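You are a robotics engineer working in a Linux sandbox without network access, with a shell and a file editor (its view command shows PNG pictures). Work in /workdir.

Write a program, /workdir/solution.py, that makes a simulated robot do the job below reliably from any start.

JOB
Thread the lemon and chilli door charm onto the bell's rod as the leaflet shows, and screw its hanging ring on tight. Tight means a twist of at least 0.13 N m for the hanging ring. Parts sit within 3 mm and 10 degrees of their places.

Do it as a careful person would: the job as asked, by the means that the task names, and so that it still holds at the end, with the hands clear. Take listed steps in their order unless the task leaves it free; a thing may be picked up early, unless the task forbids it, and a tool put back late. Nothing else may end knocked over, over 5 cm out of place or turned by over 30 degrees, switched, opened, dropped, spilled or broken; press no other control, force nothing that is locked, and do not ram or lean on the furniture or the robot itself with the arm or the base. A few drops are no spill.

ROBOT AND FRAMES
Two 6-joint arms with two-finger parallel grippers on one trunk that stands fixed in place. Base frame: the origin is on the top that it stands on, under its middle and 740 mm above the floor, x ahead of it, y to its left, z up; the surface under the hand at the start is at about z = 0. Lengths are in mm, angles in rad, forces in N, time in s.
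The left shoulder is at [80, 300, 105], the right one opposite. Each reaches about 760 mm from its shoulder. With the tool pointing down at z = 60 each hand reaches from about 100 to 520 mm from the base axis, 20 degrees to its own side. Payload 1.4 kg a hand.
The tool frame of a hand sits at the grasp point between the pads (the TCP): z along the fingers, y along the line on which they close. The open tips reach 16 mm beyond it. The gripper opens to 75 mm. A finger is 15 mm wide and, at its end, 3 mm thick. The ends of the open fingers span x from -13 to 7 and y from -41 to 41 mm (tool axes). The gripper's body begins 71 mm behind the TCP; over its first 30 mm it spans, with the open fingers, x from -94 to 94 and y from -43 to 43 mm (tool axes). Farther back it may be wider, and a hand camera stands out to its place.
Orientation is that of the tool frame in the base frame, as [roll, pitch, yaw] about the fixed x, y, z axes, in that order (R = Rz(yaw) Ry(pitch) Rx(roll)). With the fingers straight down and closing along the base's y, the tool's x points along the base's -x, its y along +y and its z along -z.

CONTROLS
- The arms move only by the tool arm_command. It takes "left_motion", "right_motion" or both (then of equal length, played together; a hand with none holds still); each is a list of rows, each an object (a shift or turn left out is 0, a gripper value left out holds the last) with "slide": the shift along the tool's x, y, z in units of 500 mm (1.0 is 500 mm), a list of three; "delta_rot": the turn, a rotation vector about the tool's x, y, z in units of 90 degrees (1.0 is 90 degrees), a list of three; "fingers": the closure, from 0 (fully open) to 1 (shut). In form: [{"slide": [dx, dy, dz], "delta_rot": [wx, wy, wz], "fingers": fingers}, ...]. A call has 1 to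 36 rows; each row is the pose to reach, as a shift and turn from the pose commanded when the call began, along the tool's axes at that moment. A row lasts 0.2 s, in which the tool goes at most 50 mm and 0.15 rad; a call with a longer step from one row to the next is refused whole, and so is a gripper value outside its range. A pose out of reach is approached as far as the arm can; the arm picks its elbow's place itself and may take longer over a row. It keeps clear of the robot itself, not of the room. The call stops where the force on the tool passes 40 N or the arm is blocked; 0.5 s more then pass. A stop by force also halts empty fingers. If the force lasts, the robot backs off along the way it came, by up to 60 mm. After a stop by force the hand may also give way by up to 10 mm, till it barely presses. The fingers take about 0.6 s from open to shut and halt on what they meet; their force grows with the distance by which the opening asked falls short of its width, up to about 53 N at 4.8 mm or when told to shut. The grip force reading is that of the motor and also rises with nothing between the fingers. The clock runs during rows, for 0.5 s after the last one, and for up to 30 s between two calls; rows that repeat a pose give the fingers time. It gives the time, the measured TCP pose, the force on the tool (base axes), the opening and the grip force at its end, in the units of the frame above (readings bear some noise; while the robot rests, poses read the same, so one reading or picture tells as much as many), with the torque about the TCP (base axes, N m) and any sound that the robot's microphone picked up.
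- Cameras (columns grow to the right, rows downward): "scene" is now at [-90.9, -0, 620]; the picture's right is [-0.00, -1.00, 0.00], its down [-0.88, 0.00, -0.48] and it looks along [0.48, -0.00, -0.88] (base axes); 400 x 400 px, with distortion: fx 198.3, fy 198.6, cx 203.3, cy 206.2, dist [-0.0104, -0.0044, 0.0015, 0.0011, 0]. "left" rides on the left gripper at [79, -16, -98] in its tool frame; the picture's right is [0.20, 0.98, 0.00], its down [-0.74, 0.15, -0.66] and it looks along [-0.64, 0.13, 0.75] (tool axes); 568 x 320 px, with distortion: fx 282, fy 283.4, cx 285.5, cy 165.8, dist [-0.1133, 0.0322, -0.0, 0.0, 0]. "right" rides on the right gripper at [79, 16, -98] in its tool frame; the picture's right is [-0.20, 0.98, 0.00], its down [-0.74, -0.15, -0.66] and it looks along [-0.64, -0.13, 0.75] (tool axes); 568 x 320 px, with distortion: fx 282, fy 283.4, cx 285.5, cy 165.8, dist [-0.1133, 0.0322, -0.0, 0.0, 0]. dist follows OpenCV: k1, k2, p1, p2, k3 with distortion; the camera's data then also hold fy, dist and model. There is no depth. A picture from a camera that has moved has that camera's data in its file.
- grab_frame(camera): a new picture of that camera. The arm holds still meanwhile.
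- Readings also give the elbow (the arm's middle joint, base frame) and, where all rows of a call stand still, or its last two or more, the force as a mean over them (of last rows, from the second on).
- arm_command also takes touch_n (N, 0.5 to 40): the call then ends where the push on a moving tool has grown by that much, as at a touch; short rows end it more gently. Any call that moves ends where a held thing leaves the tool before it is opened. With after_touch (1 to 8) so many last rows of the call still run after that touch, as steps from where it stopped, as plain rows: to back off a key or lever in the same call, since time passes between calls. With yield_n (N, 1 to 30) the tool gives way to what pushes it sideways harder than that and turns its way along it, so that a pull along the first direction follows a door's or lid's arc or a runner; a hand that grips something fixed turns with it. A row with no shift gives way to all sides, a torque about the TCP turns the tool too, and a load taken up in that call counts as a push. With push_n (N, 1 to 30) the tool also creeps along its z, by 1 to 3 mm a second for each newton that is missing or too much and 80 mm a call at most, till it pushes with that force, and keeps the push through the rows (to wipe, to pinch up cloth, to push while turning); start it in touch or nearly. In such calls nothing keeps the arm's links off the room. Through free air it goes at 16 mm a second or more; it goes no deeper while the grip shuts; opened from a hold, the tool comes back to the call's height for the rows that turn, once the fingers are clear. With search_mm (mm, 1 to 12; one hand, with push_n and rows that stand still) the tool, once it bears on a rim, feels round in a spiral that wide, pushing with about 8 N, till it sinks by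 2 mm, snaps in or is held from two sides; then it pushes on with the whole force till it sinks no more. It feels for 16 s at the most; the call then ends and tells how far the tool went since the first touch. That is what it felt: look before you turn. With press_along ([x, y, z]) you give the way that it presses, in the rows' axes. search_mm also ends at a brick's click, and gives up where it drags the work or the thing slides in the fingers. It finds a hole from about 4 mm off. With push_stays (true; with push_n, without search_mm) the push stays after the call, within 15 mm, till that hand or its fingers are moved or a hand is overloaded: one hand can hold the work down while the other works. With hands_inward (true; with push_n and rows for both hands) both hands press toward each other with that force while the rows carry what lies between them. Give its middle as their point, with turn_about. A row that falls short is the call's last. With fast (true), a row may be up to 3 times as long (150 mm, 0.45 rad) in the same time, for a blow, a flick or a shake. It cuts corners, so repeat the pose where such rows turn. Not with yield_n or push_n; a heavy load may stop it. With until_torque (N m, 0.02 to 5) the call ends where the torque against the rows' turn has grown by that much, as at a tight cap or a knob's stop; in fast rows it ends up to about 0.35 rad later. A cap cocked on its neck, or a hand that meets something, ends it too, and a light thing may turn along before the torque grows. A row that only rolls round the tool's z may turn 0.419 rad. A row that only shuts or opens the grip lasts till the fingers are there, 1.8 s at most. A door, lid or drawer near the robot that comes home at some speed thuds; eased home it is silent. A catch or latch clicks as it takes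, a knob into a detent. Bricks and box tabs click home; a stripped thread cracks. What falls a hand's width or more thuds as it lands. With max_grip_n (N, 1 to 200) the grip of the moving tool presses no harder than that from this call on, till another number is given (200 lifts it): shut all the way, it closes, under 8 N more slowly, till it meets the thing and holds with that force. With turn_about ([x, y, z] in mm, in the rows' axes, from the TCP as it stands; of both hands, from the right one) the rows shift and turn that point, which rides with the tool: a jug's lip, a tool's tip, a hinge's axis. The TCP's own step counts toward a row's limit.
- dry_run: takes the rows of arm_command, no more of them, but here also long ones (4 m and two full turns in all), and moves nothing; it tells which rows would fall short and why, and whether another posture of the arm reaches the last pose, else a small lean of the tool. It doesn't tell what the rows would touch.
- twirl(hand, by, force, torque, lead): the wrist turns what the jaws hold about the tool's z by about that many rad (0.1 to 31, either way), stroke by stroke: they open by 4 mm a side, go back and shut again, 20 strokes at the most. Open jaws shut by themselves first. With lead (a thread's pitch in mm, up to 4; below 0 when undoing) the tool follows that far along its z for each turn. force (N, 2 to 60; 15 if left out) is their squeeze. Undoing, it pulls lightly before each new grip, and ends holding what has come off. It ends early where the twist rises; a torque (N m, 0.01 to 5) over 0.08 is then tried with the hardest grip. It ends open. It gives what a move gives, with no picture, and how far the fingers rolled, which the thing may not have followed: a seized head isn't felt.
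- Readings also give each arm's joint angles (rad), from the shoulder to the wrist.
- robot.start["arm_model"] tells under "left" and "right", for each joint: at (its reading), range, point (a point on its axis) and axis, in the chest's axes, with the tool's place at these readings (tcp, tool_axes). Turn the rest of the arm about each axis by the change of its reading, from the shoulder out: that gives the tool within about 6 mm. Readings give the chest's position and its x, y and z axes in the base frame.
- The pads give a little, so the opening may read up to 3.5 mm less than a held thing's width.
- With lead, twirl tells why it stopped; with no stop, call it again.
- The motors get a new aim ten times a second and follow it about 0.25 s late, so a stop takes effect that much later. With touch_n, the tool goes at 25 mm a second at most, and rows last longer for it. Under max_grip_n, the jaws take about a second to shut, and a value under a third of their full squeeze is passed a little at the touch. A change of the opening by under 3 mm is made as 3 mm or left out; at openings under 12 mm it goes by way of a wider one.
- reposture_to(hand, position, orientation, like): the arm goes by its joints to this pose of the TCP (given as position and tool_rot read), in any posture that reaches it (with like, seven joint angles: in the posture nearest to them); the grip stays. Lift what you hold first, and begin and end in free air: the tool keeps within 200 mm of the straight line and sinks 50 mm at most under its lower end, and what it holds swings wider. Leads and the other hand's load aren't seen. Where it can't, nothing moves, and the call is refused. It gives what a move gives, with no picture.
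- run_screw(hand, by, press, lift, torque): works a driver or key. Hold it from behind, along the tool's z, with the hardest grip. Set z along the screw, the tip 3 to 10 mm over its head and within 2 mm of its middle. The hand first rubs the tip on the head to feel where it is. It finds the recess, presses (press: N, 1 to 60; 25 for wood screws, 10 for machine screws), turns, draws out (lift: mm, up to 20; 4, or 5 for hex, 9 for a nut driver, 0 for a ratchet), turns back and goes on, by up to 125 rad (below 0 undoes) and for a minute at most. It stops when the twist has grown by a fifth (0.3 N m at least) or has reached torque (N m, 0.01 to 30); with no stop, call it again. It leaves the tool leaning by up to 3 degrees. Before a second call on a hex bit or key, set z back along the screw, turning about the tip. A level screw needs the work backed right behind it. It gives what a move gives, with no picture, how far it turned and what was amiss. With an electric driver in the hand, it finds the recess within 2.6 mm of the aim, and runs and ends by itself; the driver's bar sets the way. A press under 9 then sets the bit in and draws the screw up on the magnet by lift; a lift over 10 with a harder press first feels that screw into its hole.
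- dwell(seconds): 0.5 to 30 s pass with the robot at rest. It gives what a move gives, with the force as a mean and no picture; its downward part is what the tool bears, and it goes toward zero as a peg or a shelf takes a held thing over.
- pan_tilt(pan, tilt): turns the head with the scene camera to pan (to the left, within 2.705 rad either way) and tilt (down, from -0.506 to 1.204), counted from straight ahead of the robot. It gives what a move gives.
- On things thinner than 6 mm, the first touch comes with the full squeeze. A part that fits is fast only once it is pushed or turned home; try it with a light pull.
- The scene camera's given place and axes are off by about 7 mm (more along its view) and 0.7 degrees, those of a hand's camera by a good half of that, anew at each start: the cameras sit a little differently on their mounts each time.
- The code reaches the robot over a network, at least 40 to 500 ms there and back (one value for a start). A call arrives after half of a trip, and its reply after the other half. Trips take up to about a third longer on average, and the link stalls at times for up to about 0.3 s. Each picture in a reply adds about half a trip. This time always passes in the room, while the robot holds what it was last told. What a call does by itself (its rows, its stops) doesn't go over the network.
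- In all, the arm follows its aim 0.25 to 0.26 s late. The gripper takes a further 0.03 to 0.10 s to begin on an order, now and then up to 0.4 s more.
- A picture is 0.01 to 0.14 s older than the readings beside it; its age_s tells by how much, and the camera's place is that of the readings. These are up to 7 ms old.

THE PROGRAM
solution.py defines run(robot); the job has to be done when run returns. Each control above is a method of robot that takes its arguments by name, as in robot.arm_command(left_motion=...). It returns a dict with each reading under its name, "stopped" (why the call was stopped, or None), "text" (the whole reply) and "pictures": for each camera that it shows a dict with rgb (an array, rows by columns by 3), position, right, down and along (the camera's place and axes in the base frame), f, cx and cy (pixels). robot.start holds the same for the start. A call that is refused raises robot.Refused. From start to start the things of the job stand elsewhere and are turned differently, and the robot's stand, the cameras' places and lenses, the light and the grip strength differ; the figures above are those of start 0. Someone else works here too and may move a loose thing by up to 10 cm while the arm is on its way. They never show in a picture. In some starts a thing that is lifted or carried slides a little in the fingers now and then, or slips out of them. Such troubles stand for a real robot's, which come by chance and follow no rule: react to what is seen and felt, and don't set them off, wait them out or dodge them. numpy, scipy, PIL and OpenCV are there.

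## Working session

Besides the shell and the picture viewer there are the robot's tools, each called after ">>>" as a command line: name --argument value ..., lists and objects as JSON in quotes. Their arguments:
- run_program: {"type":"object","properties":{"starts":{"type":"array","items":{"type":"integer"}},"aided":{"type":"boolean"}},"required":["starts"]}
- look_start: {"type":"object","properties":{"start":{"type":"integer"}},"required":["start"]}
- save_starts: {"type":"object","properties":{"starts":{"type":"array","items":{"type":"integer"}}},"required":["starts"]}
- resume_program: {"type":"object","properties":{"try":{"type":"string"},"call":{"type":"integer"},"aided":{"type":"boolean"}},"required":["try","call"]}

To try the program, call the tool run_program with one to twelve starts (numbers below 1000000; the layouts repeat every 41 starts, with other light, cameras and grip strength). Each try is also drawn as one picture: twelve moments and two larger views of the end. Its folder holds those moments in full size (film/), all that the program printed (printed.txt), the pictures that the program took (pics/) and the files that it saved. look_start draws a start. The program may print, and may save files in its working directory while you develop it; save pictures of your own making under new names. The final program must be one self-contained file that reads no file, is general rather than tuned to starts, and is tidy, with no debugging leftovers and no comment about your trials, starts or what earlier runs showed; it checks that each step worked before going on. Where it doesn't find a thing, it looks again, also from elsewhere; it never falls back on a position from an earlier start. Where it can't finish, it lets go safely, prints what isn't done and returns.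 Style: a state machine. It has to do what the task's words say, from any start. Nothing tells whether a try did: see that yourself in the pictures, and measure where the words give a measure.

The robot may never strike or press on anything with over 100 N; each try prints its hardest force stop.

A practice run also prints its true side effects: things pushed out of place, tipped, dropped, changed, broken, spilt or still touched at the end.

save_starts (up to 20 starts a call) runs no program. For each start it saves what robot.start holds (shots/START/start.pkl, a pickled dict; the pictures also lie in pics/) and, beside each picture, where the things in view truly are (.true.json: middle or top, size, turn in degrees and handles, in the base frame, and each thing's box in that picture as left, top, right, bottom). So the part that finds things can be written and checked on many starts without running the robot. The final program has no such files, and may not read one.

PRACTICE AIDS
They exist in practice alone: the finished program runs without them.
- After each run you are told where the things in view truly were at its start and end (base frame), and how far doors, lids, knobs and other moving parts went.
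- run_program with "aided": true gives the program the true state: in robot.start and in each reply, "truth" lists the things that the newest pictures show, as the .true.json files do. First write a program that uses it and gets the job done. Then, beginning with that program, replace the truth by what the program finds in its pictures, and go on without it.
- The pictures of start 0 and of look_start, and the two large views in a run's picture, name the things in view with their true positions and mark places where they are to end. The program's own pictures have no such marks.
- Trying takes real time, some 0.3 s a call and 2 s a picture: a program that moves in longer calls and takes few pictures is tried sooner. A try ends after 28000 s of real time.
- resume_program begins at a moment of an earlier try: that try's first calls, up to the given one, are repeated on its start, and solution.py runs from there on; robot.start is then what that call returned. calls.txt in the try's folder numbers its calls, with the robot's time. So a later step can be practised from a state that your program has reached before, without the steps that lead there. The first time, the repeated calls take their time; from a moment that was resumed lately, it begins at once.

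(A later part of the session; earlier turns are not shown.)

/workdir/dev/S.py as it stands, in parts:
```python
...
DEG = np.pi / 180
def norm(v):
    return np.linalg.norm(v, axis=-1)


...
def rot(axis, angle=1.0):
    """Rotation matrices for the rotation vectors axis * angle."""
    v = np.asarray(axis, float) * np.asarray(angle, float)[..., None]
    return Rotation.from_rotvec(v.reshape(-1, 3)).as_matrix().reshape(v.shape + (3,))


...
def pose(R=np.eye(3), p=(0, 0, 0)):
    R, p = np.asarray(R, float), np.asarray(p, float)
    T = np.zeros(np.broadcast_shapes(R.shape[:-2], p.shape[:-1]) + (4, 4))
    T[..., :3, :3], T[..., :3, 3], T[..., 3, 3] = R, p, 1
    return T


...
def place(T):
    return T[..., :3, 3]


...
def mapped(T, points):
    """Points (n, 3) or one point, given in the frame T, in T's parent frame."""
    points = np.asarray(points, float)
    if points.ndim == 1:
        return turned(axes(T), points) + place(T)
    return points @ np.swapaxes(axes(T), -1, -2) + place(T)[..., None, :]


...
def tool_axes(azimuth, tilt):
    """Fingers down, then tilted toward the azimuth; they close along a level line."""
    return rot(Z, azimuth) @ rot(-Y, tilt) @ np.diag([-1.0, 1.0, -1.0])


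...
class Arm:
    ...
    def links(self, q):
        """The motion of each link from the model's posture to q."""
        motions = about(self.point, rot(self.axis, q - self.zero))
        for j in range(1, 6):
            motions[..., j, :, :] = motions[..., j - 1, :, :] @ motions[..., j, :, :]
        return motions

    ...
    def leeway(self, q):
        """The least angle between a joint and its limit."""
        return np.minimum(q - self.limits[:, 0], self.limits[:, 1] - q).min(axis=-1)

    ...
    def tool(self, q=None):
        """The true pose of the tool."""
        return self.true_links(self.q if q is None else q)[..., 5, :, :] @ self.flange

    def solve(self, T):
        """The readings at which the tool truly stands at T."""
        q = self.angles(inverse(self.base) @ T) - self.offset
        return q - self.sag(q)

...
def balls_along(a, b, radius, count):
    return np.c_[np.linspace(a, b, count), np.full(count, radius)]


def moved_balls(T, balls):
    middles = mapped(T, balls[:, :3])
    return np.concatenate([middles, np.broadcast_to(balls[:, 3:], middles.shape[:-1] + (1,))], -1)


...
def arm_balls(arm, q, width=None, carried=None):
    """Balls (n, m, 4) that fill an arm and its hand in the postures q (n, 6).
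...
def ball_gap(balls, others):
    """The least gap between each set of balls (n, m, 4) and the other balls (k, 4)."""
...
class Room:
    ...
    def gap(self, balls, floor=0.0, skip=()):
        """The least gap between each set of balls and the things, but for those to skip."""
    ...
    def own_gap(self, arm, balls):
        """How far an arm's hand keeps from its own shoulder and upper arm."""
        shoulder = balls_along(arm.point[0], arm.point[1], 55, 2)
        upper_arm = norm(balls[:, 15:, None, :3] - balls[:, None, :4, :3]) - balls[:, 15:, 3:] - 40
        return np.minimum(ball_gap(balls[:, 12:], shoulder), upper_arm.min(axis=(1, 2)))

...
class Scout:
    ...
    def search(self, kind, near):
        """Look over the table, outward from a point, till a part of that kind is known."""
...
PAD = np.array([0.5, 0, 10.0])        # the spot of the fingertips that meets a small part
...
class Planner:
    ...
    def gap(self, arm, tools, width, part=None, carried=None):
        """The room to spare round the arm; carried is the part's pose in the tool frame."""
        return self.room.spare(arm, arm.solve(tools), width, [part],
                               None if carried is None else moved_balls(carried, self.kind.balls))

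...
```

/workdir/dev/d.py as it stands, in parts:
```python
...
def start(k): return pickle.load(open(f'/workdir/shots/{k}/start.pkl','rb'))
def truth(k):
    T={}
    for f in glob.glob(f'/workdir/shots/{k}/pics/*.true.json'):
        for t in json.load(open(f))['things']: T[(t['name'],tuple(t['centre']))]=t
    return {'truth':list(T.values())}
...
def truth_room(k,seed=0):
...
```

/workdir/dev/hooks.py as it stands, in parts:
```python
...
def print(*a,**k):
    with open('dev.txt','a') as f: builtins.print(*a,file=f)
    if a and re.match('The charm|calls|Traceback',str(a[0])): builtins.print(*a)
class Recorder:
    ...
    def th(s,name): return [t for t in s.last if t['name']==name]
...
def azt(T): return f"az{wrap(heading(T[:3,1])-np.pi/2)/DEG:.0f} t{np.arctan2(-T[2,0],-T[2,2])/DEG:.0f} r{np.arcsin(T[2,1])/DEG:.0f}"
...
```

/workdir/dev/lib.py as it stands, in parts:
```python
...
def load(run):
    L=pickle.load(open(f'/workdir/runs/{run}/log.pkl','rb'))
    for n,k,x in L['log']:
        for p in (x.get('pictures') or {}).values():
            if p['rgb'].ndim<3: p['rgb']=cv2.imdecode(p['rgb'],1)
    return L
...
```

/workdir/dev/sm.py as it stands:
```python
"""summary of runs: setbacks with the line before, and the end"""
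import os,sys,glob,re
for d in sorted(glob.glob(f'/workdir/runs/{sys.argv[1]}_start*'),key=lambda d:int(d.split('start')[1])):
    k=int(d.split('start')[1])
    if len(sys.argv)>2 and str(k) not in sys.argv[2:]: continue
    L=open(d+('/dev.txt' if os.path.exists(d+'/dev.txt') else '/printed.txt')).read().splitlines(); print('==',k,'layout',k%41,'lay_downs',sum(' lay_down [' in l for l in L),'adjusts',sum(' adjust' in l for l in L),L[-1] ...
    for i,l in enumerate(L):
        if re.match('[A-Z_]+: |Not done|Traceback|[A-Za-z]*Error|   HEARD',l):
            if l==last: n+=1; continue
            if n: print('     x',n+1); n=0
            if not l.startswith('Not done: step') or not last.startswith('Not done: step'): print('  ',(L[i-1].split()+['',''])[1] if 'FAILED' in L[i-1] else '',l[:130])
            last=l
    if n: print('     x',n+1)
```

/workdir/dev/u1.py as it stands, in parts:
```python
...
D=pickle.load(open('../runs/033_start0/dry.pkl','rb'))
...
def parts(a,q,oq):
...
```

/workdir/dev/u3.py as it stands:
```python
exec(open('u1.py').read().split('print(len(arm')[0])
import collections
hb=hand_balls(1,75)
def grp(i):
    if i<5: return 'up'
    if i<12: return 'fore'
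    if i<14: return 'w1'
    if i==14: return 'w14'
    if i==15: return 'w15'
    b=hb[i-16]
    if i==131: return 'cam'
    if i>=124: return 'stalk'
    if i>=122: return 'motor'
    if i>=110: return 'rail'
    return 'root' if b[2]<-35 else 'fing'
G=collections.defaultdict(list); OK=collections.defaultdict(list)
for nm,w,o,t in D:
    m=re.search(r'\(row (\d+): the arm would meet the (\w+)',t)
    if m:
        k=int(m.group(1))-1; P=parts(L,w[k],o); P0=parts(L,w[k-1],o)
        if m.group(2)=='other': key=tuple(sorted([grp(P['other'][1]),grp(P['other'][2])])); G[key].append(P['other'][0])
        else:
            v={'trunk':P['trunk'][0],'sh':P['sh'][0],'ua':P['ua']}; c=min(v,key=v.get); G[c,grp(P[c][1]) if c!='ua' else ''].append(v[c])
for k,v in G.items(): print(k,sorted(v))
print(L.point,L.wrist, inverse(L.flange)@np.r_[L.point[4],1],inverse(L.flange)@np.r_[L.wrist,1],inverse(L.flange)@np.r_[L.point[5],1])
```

```bash
cd /workdir/dev; cat lg.py; cat hooks.py; cat > tr.py <<'E'
"""changes of the truth over a run: tr.py run name from to"""
import sys; from lib import *
L=load(sys.argv[1]); prev=[]
for i,(n,k,x) in enumerate(L['log']):
    if not x.get('truth'): continue
    T=[(tuple(t['centre']),t['yaw'],t['tilt']) for t in th(x,sys.argv[2])]
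    new=[t for t in T if not any(np.linalg.norm(np.subtract(t[0],p[0]))<2 and abs(t[2]-p[2])<3 for p in prev)]
    if new and int(sys.argv[3])<=i+1<=int(sys.argv[4]): print(i+1,n,new)
    prev+=new
E
python tr.py 032_start130 'resin chilli' 150 170; python lg.py 032_start130 154 163
```

```text
from d import *
import sys
run,a,b=sys.argv[1],int(sys.argv[2]),int(sys.argv[3]); base=int(sys.argv[4]) if len(sys.argv)>4 else 0
L=load(run)
for i,(n,k,x) in enumerate(L['log'],1+base):
    if a<=i<=b:
        if n!='arm_command': print(i,n,k); continue
        h='left' if 'left_motion' in k else 'right'; r=k[h+'_motion']
        print(i,h,len(r),'f',r[-1].get('fingers',''),'d',(np.array(r[-1].get('slide',[0,0,0]))*500).round(1),'p',x[h+'_position'],'w',x[h+'_width'],'g',x[h+'_gripper_force'],'F',x[h+'_wrist_force'],'T',x[h+'_wrist_torque'],(x['stopped'] or '')[:60],{a:v for a,v in x.items() if 'sound' in a or 'heard' in a} or '')
import re, pickle, time, traceback, sys
np.set_printoptions(precision=2, suppress=True, linewidth=170)
import builtins
def print(*a,**k):
    with open('dev.txt','a') as f: builtins.print(*a,file=f)
    if a and re.match('The charm|calls|Traceback',str(a[0])): builtins.print(*a)
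class Recorder:
    def __init__(s, robot): s._r=robot; s.start=robot.start; s.Refused=robot.Refused; s.log=[]; s.truth={}; s.t=0; s.base=0; s.last=[]; s.reply={}; s.see(robot.start)
    def see(s, r):
        s.t=r.get('t',s.t)
        if r.get('truth'): s.last=r['truth']
    def __getattr__(s, n):
        f=getattr(s._r,n)
        def g(**k):
            r=f(**k); s.log.append((n,k,{a:b for a,b in r.items() if a not in('text',) or n!='arm_command' or r.get('stopped') or 'sound' in b or 'heard' in b})); s.see(r); s.reply=r
            if re.search('thud|crack|click|heard|sound',r.get('text','')): print('   HEARD',len(s.log)+s.base,re.findall('.{0,40}(?:thud|crack|click|heard|sound).{0,40}',r['text'])[:1])
            return r
        return g
    def th(s,name): return [t for t in s.last if t['name']==name]
    def ths(s,*names): return ' | '.join(f"{t['name'].split()[-1]} {t['centre']} y{t['yaw']} t{t['tilt']}" for n in names for t in s.th(n))
    def save(s):
        for n,k,x in s.log:
            for p in (x.get('pictures') or {}).values():
                if n=='grab_frame' and p['rgb'].ndim==3: p['rgb']=cv2.imencode('.jpg',p['rgb'],[cv2.IMWRITE_JPEG_QUALITY,98,cv2.IMWRITE_JPEG_SAMPLING_FACTOR,cv2.IMWRITE_JPEG_SAMPLING_FACTOR_444])[1]
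            if n!='grab_frame': x.pop('pictures',None)
        pickle.dump(dict(start=s.start,log=s.log),open('log.pkl','wb'))
def recorded(f):
    def run(robot):
        r=Recorder(robot); t=time.time()
        try: f(r)
        except Exception: print(traceback.format_exc()[-1500:])
        finally: r.save(); print('calls',len(r.log),'t',r.t,'real',round(time.time()-t),'cpu',round(time.process_time()))
    return run
NAMES={'coal bead':'coal bead','lemon':'resin lemon','green chilli':'resin chilli','red chilli':'resin chilli','hanging ring':'hanging ring'}
CENTRE={'coal bead':[0,0,0],'lemon':[0,0,0],'green chilli':[3.6,2.,0],'red chilli':[3.6,2.,0],'hanging ring':[0,0,14.6]}
def versus(robot,kind,T):
    c=mapped(T,CENTRE[kind.name]); ts=robot.th(NAMES[kind.name]) if hasattr(robot,'last') else []
    if not ts: return f'{kind.name[:5]} {c.round(0)} ?'
    t=min(ts,key=lambda t:norm(c-t['centre'])); s=f"{kind.name[:5]} {c.round(0)} err {(c-t['centre']).round(1)} tilt {angle_between(T[:3,2],Z)/DEG:.0f}/{t['tilt']}"
    return s+('' if kind.round else f" yaw {wrap(heading(T[:3,0])-t['yaw']*DEG)/DEG:.0f}")
def azt(T): return f"az{wrap(heading(T[:3,1])-np.pi/2)/DEG:.0f} t{np.arctan2(-T[2,0],-T[2,2])/DEG:.0f} r{np.arcsin(T[2,1])/DEG:.0f}"
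def snapshot(rig,tag,extra=None):
    P=lambda p:(p.kind.name,p.pose,p.score); room=rig.room
    d=dict(extra=extra,start=rig.first,gains=rig.gains,room={k:getattr(room,k) for k in('block','rod','board','tray','leaflet','seen')},loose=[P(p) for p in room.loose],threaded=[P(p) for p in room.threaded],
           arms=[dict(cal=a.calibration,load=a.load and P(a.load),**{k:getattr(a,k) for k in('aim','read','q','width','grasp','held_width','way_out')}) for a in rig.arms])
    pickle.dump(d,open(f'state_{tag}.pkl','wb'))
def restore(robot,f,base=0):
    d=pickle.load(open(f,'rb')); robot.start=d['start']; robot.base=base; rig=Rig(robot); rig.first=d['start']; rig.extra=d.get('extra'); K={k.name:k for k in KINDS}; P=lambda p:Part(K[p[0]],p[1],p[2])
    vars(rig.room).update(d['room']); rig.room.loose=[P(p) for p in d['loose']]; rig.room.threaded=[P(p) for p in d['threaded']]
    for a,s in zip(rig.arms,d['arms']): a.set_calibration(s.pop('cal')); l=s.pop('load'); a.load=l and P(l); vars(a).update(s)
    return rig
def quick(robot,k):
    rig=Rig(robot); rig.first=robot.start; room=rig.room; import json,glob
    T={t['name']:t for f in glob.glob(f'/workdir/shots/{k}/pics/*.true.json') for t in json.load(open(f))['things']}
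    F=lambda n:pose(rot(Z,T[n]['yaw']*DEG),[*T[n]['centre'][:2],0])
    room.block=room.rod=F('threading block'); room.board=F('lemon board'); room.tray=F('chilli tray'); room.leaflet=F('charm leaflet')
    for a,c in zip(rig.arms,pickle.load(open(f'/workdir/dev/cal_start{k}.pkl','rb'))): a.set_calibration(c)
    return rig
def draw(view,items,at=None,r=None,px=400,gam=.8):
    im=(255*np.clip(view.image*.6,0,1)**gam).astype(np.uint8); im[view.hidden>0]=im[view.hidden>0]*[1,.8,1]
    c=view.pixels(np.array(at,float)); rr=r*view.scale(np.array(at,float)); k=px/(2*rr); o=c-rr
    im=cv2.warpAffine(im,np.array([[k,0,(.5-o[0])*k-.5],[0,k,(.5-o[1])*k-.5]]),(px,px),flags=cv2.INTER_CUBIC)
    for shapes,T in items:
        for sh in shapes:
            p,u,n=view.outline(sh,T)
            if not len(p): continue
            m,c=view.edges(u,n,sh.colour,2)
            for a,cc,mm in zip((u-o+.5)*k-.5,c,m): cv2.circle(im,tuple(int(v) for v in np.rint(a*4)),3,(0,255,255) if cc>.25 and abs(mm)<1.2 else (255,0,255),-1,cv2.LINE_AA,2)
    return np.ascontiguousarray(im[::-1,::-1,::-1])
SHEET=[]
def sheet(ims,label='',cols=6):
    for im in ims: cv2.putText(im,f'{len(SHEET)} {label}',(3,13),0,.45,(0,0,255),1); SHEET.append(im)
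    o=SHEET+[SHEET[0]*0]*(-len(SHEET)%cols)
    for j in range(0,len(o),24): cv2.imwrite(f'sheet{j//24}.png',np.vstack([np.hstack(o[i:i+cols]) for i in range(j,min(j+24,len(o)),cols)]))
def watch(cls,name,after):
    f=getattr(cls,name)
    def g(s,*a,**k):
        try: r=f(s,*a,**k)
        except Setback as e:
            try: after(s,None,*a,**k)
            except Exception: pass
            raise
        after(s,r,*a,**k); return r
    setattr(cls,name,g)
def _sight(s,r,arm,*a):
    own,side,part,rod=s.debug; tip=mapped(rod.pose,ROD_TOP*Z); k=arm.load.kind
    print('   sight',f'{part.support:.2f} {rod.support:.2f}',part.matched.round(),rod.matched.round(),'miss',(mapped(part.pose,-k.half*Z)-tip).round(1),'lean',(part.pose[:2,2]/DEG).round(1),'tip',tip.round(1))
    if r is None or min(part.support,rod.support)<.7: sheet([draw(v,[(b.shapes,b.pose) for b in(part,rod)],(tip+place(part.pose))/2,55 if k in(GREEN,RED) else 45,280) for v in(own,side)],k.name[:5])
watch(Hands,'sight_on_rod',_sight)
158 arm_command [((315.0, -86.0, 11.0), -86.0, 1)]
160 arm_command [((328.0, -85.0, 11.0), -88.0, 1)]
161 arm_command [((323.0, -84.0, 16.0), -90.0, 33)]
162 arm_command [((336.0, -85.0, 12.0), -87.0, 45)]
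154 grab_frame {'camera': 'right'}
155 right 13 f  d [-21.2  52.8  23.6] p [323.1, -58.0, 83.0] w 29.0 g 0.1 F [0.9, 0.5, 0.4] T [0.03, -0.01, -0.02]  
156 right 1 f 0.5653333333333332 d [0 0 0] p [324.0, -57.9, 83.4] w 32.8 g 0.0 F [1.3, 2.1, 0.1] T [0.02, 0.02, -0.02]  
157 grab_frame {'camera': 'right'}
158 right 19 f  d [ 0.6 -0.7 61.6] p [329.2, -53.8, 34.8] w 32.8 g 0.0 F [-1.4, -0.1, 5.3] T [-0.08, 0.14, -0.03]  
159 right 11 f  d [1.7 1.1 1.9] p [329.2, -54.0, 34.8] w 32.8 g 0.0 F [-1.0, 1.0, 7.0] T [-0.05, 0.16, -0.03]  
160 right 1 f 1.0 d [0 0 0] p [327.5, -54.7, 33.0] w 0.3 g 0.5 F [-0.2, 1.3, 6.6] T [-0.02, 0.08, -0.01]  
161 right 1 f 0.5653333333333332 d [0 0 0] p [333.9, -51.6, 34.5] w 32.2 g 0.1 F [-0.5, 0.6, 4.7] T [-0.02, -0.02, -0.04]  
162 right 9 f  d [ -2.4  -1.1 -64.1] p [325.2, -58.6, 82.7] w 32.5 g 0.1 F [5.4, 4.8, 0.8] T [-0.07, -0.02, 0.07]  
163 right 14 f  d [  3.9  -5.4 -32.1] p [327.5, -63.5, 117.6] w 32.5 g 0.1 F [0.9, 1.3, 0.1] T [0.01, 0.01, -0.02]  
```

```bash
cd /workdir/dev; cat > u4.py <<'E'
exec(open('u3.py').read().split('G=coll')[0])
# fit capsules: spheres on links with free centres and radii
from scipy.optimize import minimize
F=pickle.load(open('realfail.pkl','rb'))
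rows=[]
for nm,w,o,t in D:
    m=re.search(r'\(row (\d+): the arm would meet the (\w+)',t)
    if m:
        k=int(m.group(1))-1; c=m.group(2)=='other'; rows.append((w[k],o,c,1))
        for j in (1,2,4,8):
            if k-j>=0: rows.append((w[k-j],o,c,0))
    elif 'every' in t:
        for j in (35,28): rows.append((w[j],o,len(rows)>0 and np.abs(o-D[0][2]).max()>.1,0))
for nm,q,o,t in F: rows+=[(q,o,'other' in t,.5)]
q=np.array([r[0] for r in rows]); o=np.array([r[1] for r in rows]); oth=np.array([r[2] for r in rows],bool); y=np.array([r[3] for r in rows])
LL=L.links(q); RL=R.links(o)
def caps(a,x):
    p=a.point; f=lambda v:mapped(a.flange,v); s=a.side
    return [(0,p[0]*[1,1,0]+[0,0,x[0]],p[1]+[x[1],0,0],x[2]),(1,p[1],p[2],x[3]),(2,p[2],p[3],x[4]),(3,p[3],p[4],x[5]),(4,p[4],p[5],x[6]),
      (5,f([x[7],0,x[8]]),f([x[9],0,x[10]]),x[11]),(5,f([x[12],x[13],x[14]]),f([x[15],x[16],x[17]]),x[18]),(5,f([x[12],-x[13],x[14]]),f([x[15],-x[16],x[17]]),x[18]),(5,f([x[19],-16*s,x[20]]),f([x[21],-10*s,x[22]]),x[23])]
def balls(a,LK,x): return np.stack([moved_balls(LK[:,j],balls_along(A,B,r,7)) for j,A,B,r in caps(a,x)],1)
def gp(A,B):
    A=A.reshape(len(A),-1,4);B=B.reshape(len(B),-1,4); g=(norm(A[:,:,None,:3]-B[:,None,:,:3])-A[:,:,None,3]-B[:,None,:,3]).reshape(len(A),-1); return g.min(1)
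def model(x):
    A=balls(L,LL,x); g=np.zeros(len(q)); g[oth]=gp(A[oth,1:],balls(R,RL[oth],x)[:,1:]); A=A[~oth]
    tr=(np.hypot(A[:,2:,:,0]-x[24],A[:,2:,:,1])-A[:,2:,:,3]-x[25]).min((1,2))
    g[~oth]=np.minimum(tr,gp(A[:,3:],A[:,:2])); return g
x0=np.array([30,0,55,44,40,37,37, -44,-130,-44,-80,45, -70,50,-60,0,40,10,15, 80,-100,0,-125,20,-15,30.])
def res(x):
    g=model(x); e=np.where(y==1,np.maximum(g+1,0),np.where(y==0,np.minimum(g-1,0),2*(g-2))); return np.r_[e,(x-x0)/15]
r=least_squares(res,x0,loss='soft_l1',f_scale=2,diff_step=None,max_nfev=40); x=r.x; print(x.round()); g=model(x)
for c in (0,1): print(c,'fail',np.sort(g[(oth==c)&(y==1)])[-10:].round(),'ok',np.sort(g[(oth==c)&(y==0)])[:12].round(),'real',g[(oth==c)&(y==.5)].round())
E
time python u4.py
```

```text
[ -34.  -83.  100.   41.   55.   47.   26.  -46. -130.  -37.  -83.   11.  -90.   49.  -49.    1.   75.  -10.    1.   83. -127.    8. -119.   23.  -31.   30.]
0 fail [17. 19. 25. 26. 29. 34. 35. 35. 36. 37.] ok [-58. -52. -46. -34. -30. -26. -25. -23. -18. -16. -14. -14.] real [7. 2. 6.]
1 fail [ 7.  7.  7.  7.  8.  9. 11. 15. 16. 17.] ok [-13. -13. -13. -12. -11. -10.  -8.  -8.  -8.  -7.  -7.  -7.] real [ 5.  6.  2.  8. -3.]
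real	2m30.214s
user	2m9.427s
sys	0m23.071s
```

```bash
cd /workdir/dev; cat t10.py; python sm.py 032 146 137 157 126 | cut -c1-120; python - <<'E'
from d import *
for k in (157,158,137):
    print(k,[l for l in open(f'../runs/032_start{k}/printed.txt') if 'calibrate' in l][0][-90:])
E
```

```text
from d import *
import sys
for k in map(int,sys.argv[1:]):
    rig=truth_room(k); room=rig.room; print('layout',k,place(room.rod),flush=True)
    for step in STEPS:
        kind=step.kind; c=[p for p in room.loose if p.kind is kind]; on=Part(kind,room.on_rod(step.seat,step.yaw or 0))
        if not c: room.threaded.append(on); print('  missing',kind.name); continue
        t=time.time(); P=Planner(room,step); t1=time.time()-t; part,(m,r)=max(((p,P.pick_for_rod(p)) for p in c),key=lambda x:x[1][0]); s=f'  {kind.name[:5]} '
        s+='/'.join(str(int(np.isfinite(m).sum())) for m in P.onward.values())
        if r is None:
            for part in c:
                m,r=P.pick_for_table(part)
                if r: break
            if r is None: s+=' NO TABLE PLAN'
            else:
                m,d=P.set_down(r.arm,part,inverse(r.frame)@r.way[-1],r.width,P.rest_places(part)); s+=f' via {r.arm.name} {azt(r.way[-1])} w{r.width:.0f} -> {place(d.frame).round()} {azt(d.way[-1])} m{m:.1f};'
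                part.pose=d.frame; m,r=P.pick_for_rod(part)
        if r is None: s+=' NO PLAN'
        else:
            g=inverse(r.frame)@r.way[-1]; d=P.descent(r.arm,g,r.width)
            s+=f' {r.arm.name} {azt(r.way[-1])} w{r.width:.0f}+{r.opening-r.width:.0f} m{m:.1f} -> '+(f'{azt(d.top@g)} fall {d.top[2,3]-d.depth-step.seat:.0f} m{d.merit:.1f}' if d.top is not None else 'LOST')
        print(s,f'[{t1:.1f} {time.time()-t:.1f}s]',flush=True); room.loose.remove(part); room.threaded.append(on)
== 126 layout 3 lay_downs 6 adjusts 0 calls 500 t 1599.3 real 1562 cpu 308
   #15 CALIBRATE: the left arm was stopped: left hand out of reach, approached as far as the arm can
   #438 LINE_UP: the hanging ring and the rod don't show as expected
     x 3
   #467 FIND: no hanging ring can be taken as it lies
     x 8
    Not done: step 8, the hanging ring, is not on the rod
    Not done: the ring is not tight
== 137 layout 14 lay_downs 0 adjusts 0 calls 123 t 420.2 real 444 cpu 107
   #80 FIND: no lemon can be taken as it lies
     x 11
    Not done: step 2, the lemon, is not on the rod
    Not done: the ring is not tight
== 146 layout 23 lay_downs 10 adjusts 0 calls 811 t 2603.2 real 2152 cpu 320
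   #136 FIND: the green chilli could not be measured
     x 2
   #167 PICK: the green chilli is not where it lay
     x 2
   #353 FIND: no red chilli can be taken as it lies
   #423 PICK: the green chilli is not where it lay
   #488 FIND: the red chilli could not be measured
   #492 FIND: no red chilli can be taken as it lies
     x 5
   #598 PICK: the green chilli is not where it lay
     x 5
   #716 FIND: the green chilli could not be measured
   #743 PICK: the green chilli is not where it lay
     x 2
   #769 FIND: the green chilli could not be measured
     x 2
   #810 PICK: the green chilli is not where it lay
    Not done: step 7, the green chilli, is not on the rod
    Not done: the ring is not tight
== 157 layout 34 lay_downs 4 adjusts 0 calls 386 t 1063.4 real 987 cpu 109
   #113 PICK: the green chilli is not where it lay
   #338 FIND: no green chilli can be taken as it lies
     x 11
    Not done: step 7, the green chilli, is not on the rod
    Not done: the ring is not tight
157 0.2 -0.5  3.3 -4.8] board [295. 242.   0.] tray [ 328. -159.   -0.] leaf [593. 138.   0.]

158 0.4  3.6  0.9 -0.9] board [253. 173.   0.] tray [ 278. -212.    0.] leaf [543.  71.   0.]

137 0.3  2.   0.4  1.6] board [297. 236.   0.] tray [ 326. -161.   -0.] leaf [592.  67.   0.]
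```

```bash
cd /workdir/dev; cat > u5.py <<'E'
exec(open('u3.py').read().split('G=coll')[0])
for nm,w,o,t in D:
    m=re.search(r'\(row (\d+): the arm would meet the robot',t)
    if m:
        k=int(m.group(1))-1; P=parts(L,w[k],o); T=L.tool(w[k])
        if min(P['trunk'][0],P['sh'][0],P['ua'],P['foot'][0])>4: print('B',{a:np.array(P[a]).tolist() for a in('trunk','foot','sh','ua')},place(T).round(),azt(T))
E
python u5.py; timeout 500 python t10.py 34 35 14 0 2>&1 | cut -c1-170
```

```text
B {'trunk': [52, 4], 'foot': [24, 19], 'sh': [8, 52], 'ua': 34} [ 92. 387. 101.] az-247 t14 r0
B {'trunk': [137, 4], 'foot': [12, 19], 'sh': [17, 57], 'ua': 33} [  6. 391.  95.] az-179 t14 r1
B {'trunk': [121, 4], 'foot': [32, 66], 'sh': [12, 83], 'ua': 26} [ 28. 397. 114.] az42 t-11 r1
B {'trunk': [15, 58], 'foot': [12, 66], 'sh': [22, 131], 'ua': 62} [ 43. 163.  50.] az-152 t11 r-1
B {'trunk': [14, 7], 'foot': [283, 62], 'sh': [322, 62], 'ua': 215} [  97. -143.   35.] az-18 t12 r2
B {'trunk': [29, 105], 'foot': [68, 66], 'sh': [7, 131], 'ua': 5} [ 57. 148.  95.] az-103 t16 r-0
B {'trunk': [41, 108], 'foot': [17, 16], 'sh': [29, 61], 'ua': 70} [ -2. 164.  54.] az-18 t-7 r-1
B {'trunk': [86, 109], 'foot': [30, 16], 'sh': [25, 62], 'ua': 64} [ 89. 165.  69.] az-15 t-10 r-1
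B {'trunk': [18, 58], 'foot': [20, 66], 'sh': [33, 109], 'ua': 66} [ 30. 153.  52.] az-179 t32 r-9
B {'trunk': [6, 62], 'foot': [184, 58], 'sh': [226, 58], 'ua': 203} [ 58. -59.  25.] az10 t-4 r-0
B {'trunk': [26, 58], 'foot': [27, 66], 'sh': [24, 109], 'ua': 63} [ 51. 158.  60.] az-155 t29 r-8
B {'trunk': [31, 105], 'foot': [33, 19], 'sh': [12, 131], 'ua': 37} [ 24. 164.  49.] az-88 t18 r1
B {'trunk': [7, 62], 'foot': [165, 58], 'sh': [194, 58], 'ua': 187} [ 71. -39.  44.] az19 t1 r0
B {'trunk': [75, 4], 'foot': [16, 19], 'sh': [11, 57], 'ua': 32} [ 46. 400.  88.] az-211 t17 r5
layout 34 [286.  40.   0.]
  coal  24/22 left az-45 t35 r0 w23+16 m-3.0 -> az-45 t35 r0 fall 56 m-1.9 [1.8 2.1s]
  lemon 25/23 left az45 t30 r0 w45+16 m-1.6 -> az-45 t30 r0 fall 35 m-1.3 [1.2 1.4s]
  green 5/4 via right az86 t5 r0 w17 -> [ 140. -120.    7.] az-45 t5 r0 m-1.6; right az-225 t30 r0 w17+16 m-1.9 -> az-269 t30 r0 fall 0 m-1.1 [0.1 5.6s]
  red c 6/5 via right az85 t5 r0 w17 -> [ 380. -320.    7.] az-255 t5 r0 m-1.0; right az-75 t30 r0 w17+16 m-1.3 -> az80 t30 r0 fall 0 m-0.5 [0.2 4.6s]
  green 6/3 via right az-86 t-0 r0 w17 -> [140. -80.   7.] az30 t-0 r0 m-1.1; left az-150 t25 r0 w17+16 m-1.3 -> az-74 t25 r0 fall 0 m-0.8 [0.2 6.3s]
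  red c 5/4 via right az-86 t-5 r0 w17 -> [140. -80.   7.] az-255 t-5 r0 m-1.4; left az-75 t30 r0 w17+16 m-1.6 -> az-84 t30 r0 fall 0 m-0.8 [0.2 6.6s]
  green 5/5 NO TABLE PLAN NO PLAN [0.2 1.6s]
  hangi 166/159 left az-109 t10 r-0 w30+16 m-1.8 -> az-60 t110 r0 fall 0 m-1.2 [4.6 9.5s]
layout 35 [236. -10.   0.]
  coal  22/21 left az-15 t35 r0 w23+16 m-2.9 -> az-60 t35 r0 fall 56 m-1.9 [1.3 1.6s]
  lemon 24/24 left az-0 t30 r0 w45+16 m-1.5 -> az-60 t30 r0 fall 35 m-1.2 [1.0 1.2s]
  green 6/6 right az-86 t25 r0 w17+16 m-2.1 -> az-269 t25 r0 fall 0 m-1.2 [0.2 1.6s]
  red c 5/6 right az-86 t20 r0 w17+16 m-3.8 -> az80 t20 r0 fall 0 m-1.8 [0.2 0.3s]
  green 6/5 NO TABLE PLAN NO PLAN [0.2 5.4s]
  red c 6/5 via right az-95 t-5 r0 w17 -> [100. -80.   7.] az60 t-5 r0 m-1.0; left az-120 t25 r0 w17+16 m-1.2 -> az-84 t25 r0 fall 0 m-0.8 [0.2 6.8s]
  green 5/6 NO TABLE PLAN NO PLAN [0.2 2.6s]
  hangi 160/163 left az-134 t-5 r-0 w30+16 m-0.5 -> az-60 t95 r0 fall 0 m-0.0 [5.3 5.9s]
layout 14 [286.  40.   0.]
  coal  24/22 left az-15 t-20 r-15 w23+16 m-1.9 -> az-45 t70 r-0 fall 0 m-0.1 [1.6 6.6s]
  lemon 25/23 NO TABLE PLAN NO PLAN [1.4 8.4s]
  green 5/4 right az-264 t30 r0 w17+16 m-1.9 -> az-269 t30 r0 fall 0 m-1.1 [0.1 0.5s]
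  red c 6/5 via right az85 t5 r0 w17 -> [ 380. -320.    7.] az-255 t5 r0 m-1.0; right az-75 t30 r0 w17+16 m-1.3 -> az80 t30 r0 fall 0 m-0.5 [0.2 5.5s]
  green 6/3 via right az86 t5 r0 w17 -> [140. -80.   7.] az15 t5 r0 m-1.0; left az15 t25 r0 w17+16 m-1.3 -> az-74 t25 r0 fall 0 m-0.8 [0.2 3.3s]
  red c 5/4 via right az-86 t-5 r0 w17 -> [140. -80.   7.] az75 t-5 r0 m-1.4; left az-105 t30 r0 w17+16 m-1.6 -> az-84 t30 r0 fall 0 m-0.8 [0.1 6.3s]
  green 5/5 right az-86 t25 r0 w17+16 m-3.8 -> az83 t25 r0 fall 0 m-2.1 [0.2 0.2s]
  hangi 166/159 left az-101 t9 r-0 w30+16 m-1.0 -> az-45 t85 r-0 fall 0 m-0.0 [5.4 10.8s]
layout 0 [236. -10.   0.]
  coal  22/21 left az-15 t19 r-0 w23+6 m-1.3 -> az-60 t60 r-0 fall 0 m-0.0 [1.5 7.2s]
  lemon 23/24 left az45 t30 r0 w45+16 m-1.5 -> az-60 t30 r0 fall 35 m-1.2 [1.3 1.7s]
  green 6/6 right az-264 t30 r0 w17+16 m-1.5 -> az-269 t30 r0 fall 0 m-0.7 [0.2 1.2s]
  red c 5/6 right az-86 t20 r0 w17+16 m-3.6 -> az80 t20 r0 fall 0 m-1.7 [0.2 0.3s]
  green 6/5 left az-76 t25 r0 w17+16 m-1.3 -> az-74 t25 r0 fall 0 m-0.4 [0.2 0.8s]
  red c 6/5 via right az-95 t-5 r0 w17 -> [100. -80.   7.] az75 t-5 r0 m-1.0; left az-105 t25 r0 w17+16 m-1.2 -> az-84 t25 r0 fall 0 m-0.8 [0.2 7.6s]
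  green 5/6 right az-86 t25 r0 w17+16 m-1.6 -> az83 t25 r0 fall 0 m-0.8 [0.2 0.3s]
  hangi 160/162 NO TABLE PLAN NO PLAN [5.8 19.9s]
```

>>> look_start --start 158

```text
t: 0.0
left_position: [394.4, 296.9, 108.2]
left_tool_rot: [-3.138, -0.035, 3.14]
left_wrist_force: [0.2, -0.3, 0.5]
left_wrist_torque: [0.06, 0.05, 0.03]
left_width: 75.0
left_gripper_force: 0.0
left_joint angles: [0.007, 0.449, 0.0, 1.346, 1.382, 1.567, 0.005]
left_elbow: [195.1, 298.8, 343.0]
right_position: [398.5, -297.1, 118.3]
right_tool_rot: [3.14, -0.03, -3.141]
right_wrist_force: [-0.5, -0.1, -0.9]
right_wrist_torque: [0.01, -0.02, 0.0]
right_width: 75.0
right_gripper_force: 0.0
right_joint angles: [0.007, 0.463, 0.0, 1.286, 1.422, 1.569, 0.007]
right_elbow: [198.0, -299.0, 341.0]
chest position: [0.0, -0.0, 104.8]
chest axes: [[1.0, 0.0, 0.0], [0.0, 1.0, 0.0], [0.0, 0.0, 1.0]]
head pan, tilt: [-0.08, 1.065]
pictures: runs/034_start158/pics/000_scene.png, runs/034_start158/pics/000_right.png, runs/034_start158/pics/000_left.png
```

```bash
cd /workdir/dev; cat > u6.py <<'E'
from d import *
ims=[]
for k in (35,34,14,0):
    p=start(k)['pictures']['scene']; ims.append(cv2.resize(p['rgb'][60:330,30:370],None,fx=2,fy=2,interpolation=cv2.INTER_CUBIC)[...,::-1])
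    T=truth(k); print(k,[(t['name'].split()[-1],[int(v) for v in t['centre']],int(t['yaw']),t['tilt']) for t in T['truth'] if 'rod' not in t['name']])
cv2.imwrite('v.png',np.vstack([np.hstack(ims[:2]),np.hstack(ims[2:])]))
E
python u6.py
```

```text
35 [('bead', [323, 131, 18], -1, 0), ('lemon', [285, 215, 35], -86, 0), ('chilli', [120, -203, 7], -72, 0), ('chilli', [321, -209, 11], -95, 0), ('chilli', [181, -244, 11], -82, 0), ('chilli', [278, -209, 11], -86, 0), ('chilli', [360, -211, 11], 94, 0), ('ring', [212, 245, 16], -44, 100), ('tray', [276, -210, 6], -90, 0), ('board', [253, 172, 12], -86, 0), ('leaflet', [543, 70, 133], -92, 0), ('block', [236, -10, 14], -90, 0)]
34 [('bead', [286, 182, 18], 107, 0), ('lemon', [295, 259, 35], 126, 0), ('chilli', [194, -242, 7], 107, 0), ('chilli', [371, -159, 11], -95, 0), ('chilli', [281, -161, 11], 86, 0), ('chilli', [328, -159, 11], -86, 0), ('chilli', [410, -161, 11], 94, 0), ('ring', [242, 187, 16], -19, 100), ('board', [296, 240, 12], -90, 0), ('tray', [326, -160, 6], -90, 0), ('leaflet', [591, 134, 133], -86, 0), ('block', [286, 40, 14], -90, 0)]
14 [('bead', [222, 335, 11], -179, 90), ('lemon', [488, 296, 22], -65, 79), ('chilli', [242, -158, 11], -84, 0), ('chilli', [371, -159, 11], -95, 0), ('chilli', [281, -161, 11], 86, 0), ('chilli', [328, -159, 11], -86, 0), ('chilli', [410, -161, 11], 94, 0), ('ring', [333, 325, 12], -11, 76), ('board', [299, 237, 12], -89, 0), ('tray', [326, -160, 6], -90, 0), ('block', [286, 40, 14], -90, 0), ('leaflet', [594, 68, 133], -85, 0)]
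0 [('bead', [378, 241, 10], 75, 139), ('lemon', [250, 259, 35], 50, 0), ('chilli', [192, -208, 11], -84, 0), ('chilli', [321, -209, 11], -95, 0), ('chilli', [133, -206, 7], -76, 0), ('chilli', [278, -209, 11], -86, 0), ('chilli', [360, -211, 11], 94, 0), ('ring', [338, 200, 8], 179, 90), ('tray', [276, -210, 6], -90, 0), ('board', [246, 190, 12], -90, 0), ('leaflet', [529, 34, 133], -86, 0), ('block', [236, -10, 14], -90, 0)]
```

View /workdir/dev/v.png

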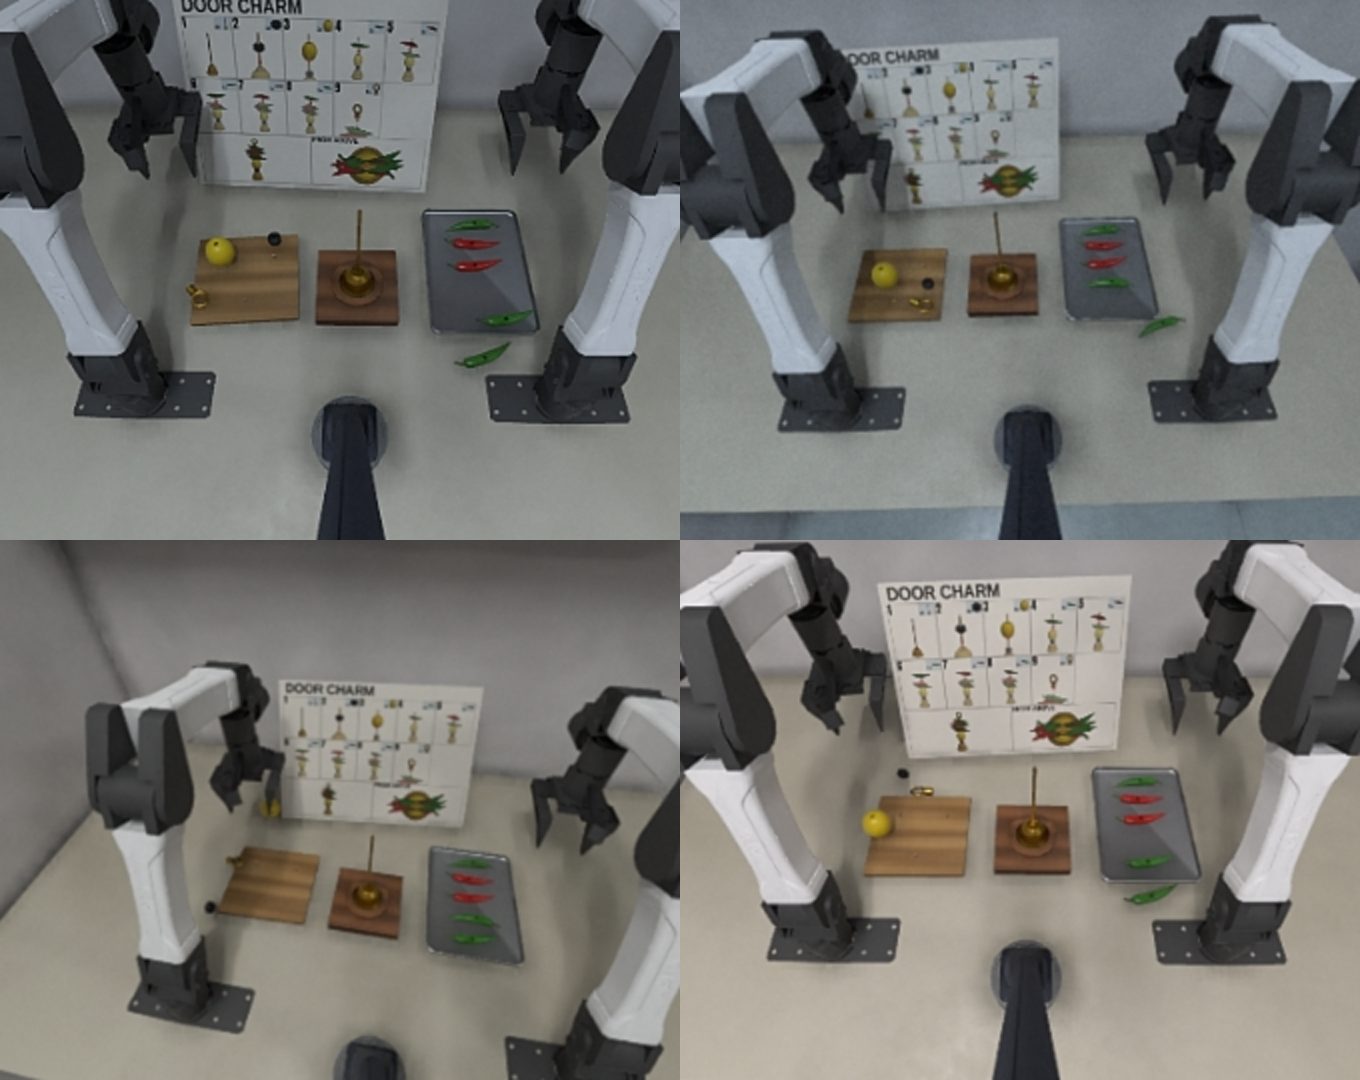

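```bash
cd /workdir/dev; cat > u7.py <<'E'
from d import *
def detail(room,a,T,w,part):
    q=a.solve(T); b=arm_balls(a,q[None],w); lim=np.minimum(q-a.limits[:,0],a.limits[:,1]-q)
    sh=ball_gap(b[:,12:],balls_along(a.point[0],a.point[1],55,2))[0]
    return f'j{lim.argmin()+1} {lim.min():.2f} gap {room.gap(b,0,[part])[0]:.0f} own {room.own_gap(a,b)[0]:.0f} sh {sh:.0f}'
for k,at in((35,[120,-203]),(35,[181,-244]),(34,[194,-242])):
    rig=truth_room(k); room=rig.room; p=min(room.loose,key=lambda p:norm(place(p.pose)[:2]-at)); print(k,at)
    for a in room.arms:
        for spin in(0,180):
            o=[]
            for lean in(0,-10,10,-20,20):
              for t in range(-25,50,10):
                R=rot(X,lean*DEG)@tool_axes(spin*DEG,t*DEG); T=p.pose@pose(R,2*Z-R@PAD); q=a.solve(T)
                o.append((min(a.leeway(q)*100,room.own_gap(a,arm_balls(a,q[None],30))[0]-5)-abs(lean)/5,lean,t,T))
            for o2 in([x for x in o if x[1]==0],o):
                m,lean,t,T=max(o2,key=lambda x:x[0]); print('  ',a.name,azt(T),detail(room,a,T,30,p),end=' |')
            print()
print(a.limits)
E
python u7.py
```

```text
35 [120, -203]
   left az-72 t35 r0 j4 1.16 gap -3 own 245 sh 999 |   left az-72 t35 r-10 j4 1.23 gap -2 own 246 sh 999 |
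   left az-252 t-25 r0 j6 -0.85 gap -3 own 233 sh 999 |   left az-252 t25 r-20 j6 -0.66 gap -20 own 112 sh 999 |
   right az-72 t-25 r0 j3 0.25 gap -15 own -24 sh -24 |   right az-72 t15 r-20 j6 0.02 gap -4 own -2 sh -2 |
   right az-252 t-25 r0 j4 0.44 gap -3 own 14 sh 14 |   right az-252 t-25 r20 j4 0.33 gap -4 own 47 sh 48 |
35 [181, -244]
   left az-82 t45 r0 j3 1.18 gap -5 own 255 sh 999 |   left az-82 t45 r0 j3 1.18 gap -5 own 255 sh 999 |
   left az-262 t-15 r0 j6 -0.99 gap -4 own 234 sh 999 |   left az-262 t35 r20 j6 -0.74 gap -28 own 99 sh 999 |
   right az-82 t-15 r0 j3 0.41 gap -4 own 5 sh 5 |   right az-82 t15 r-20 j6 0.27 gap -4 own 34 sh 34 |
   right az-262 t-25 r0 j4 0.47 gap -5 own 30 sh 30 |   right az-262 t-25 r10 j4 0.40 gap -4 own 48 sh 48 |
34 [194, -242]
   left az-253 t-15 r0 j6 -1.02 gap -5 own 235 sh 999 |   left az-253 t35 r-20 j6 -0.76 gap -32 own 101 sh 999 |
   left az-73 t45 r0 j3 1.14 gap -5 own 256 sh 999 |   left az-73 t45 r0 j3 1.14 gap -5 own 256 sh 999 |
   right az-253 t-25 r0 j4 0.53 gap -6 own 44 sh 44 |   right az-253 t-25 r10 j4 0.45 gap -6 own 53 sh 53 |
   right az-73 t-25 r0 j3 0.52 gap -5 own 30 sh 30 |   right az-73 t-25 r-10 j4 0.47 gap -5 own 42 sh 42 |
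[[-2.58  3.02]
 [-1.54  2.06]
 [ 0.39  3.05]
 [-1.54  1.54]
 [ 0.23  2.91]
 [-2.06  2.06]]
```

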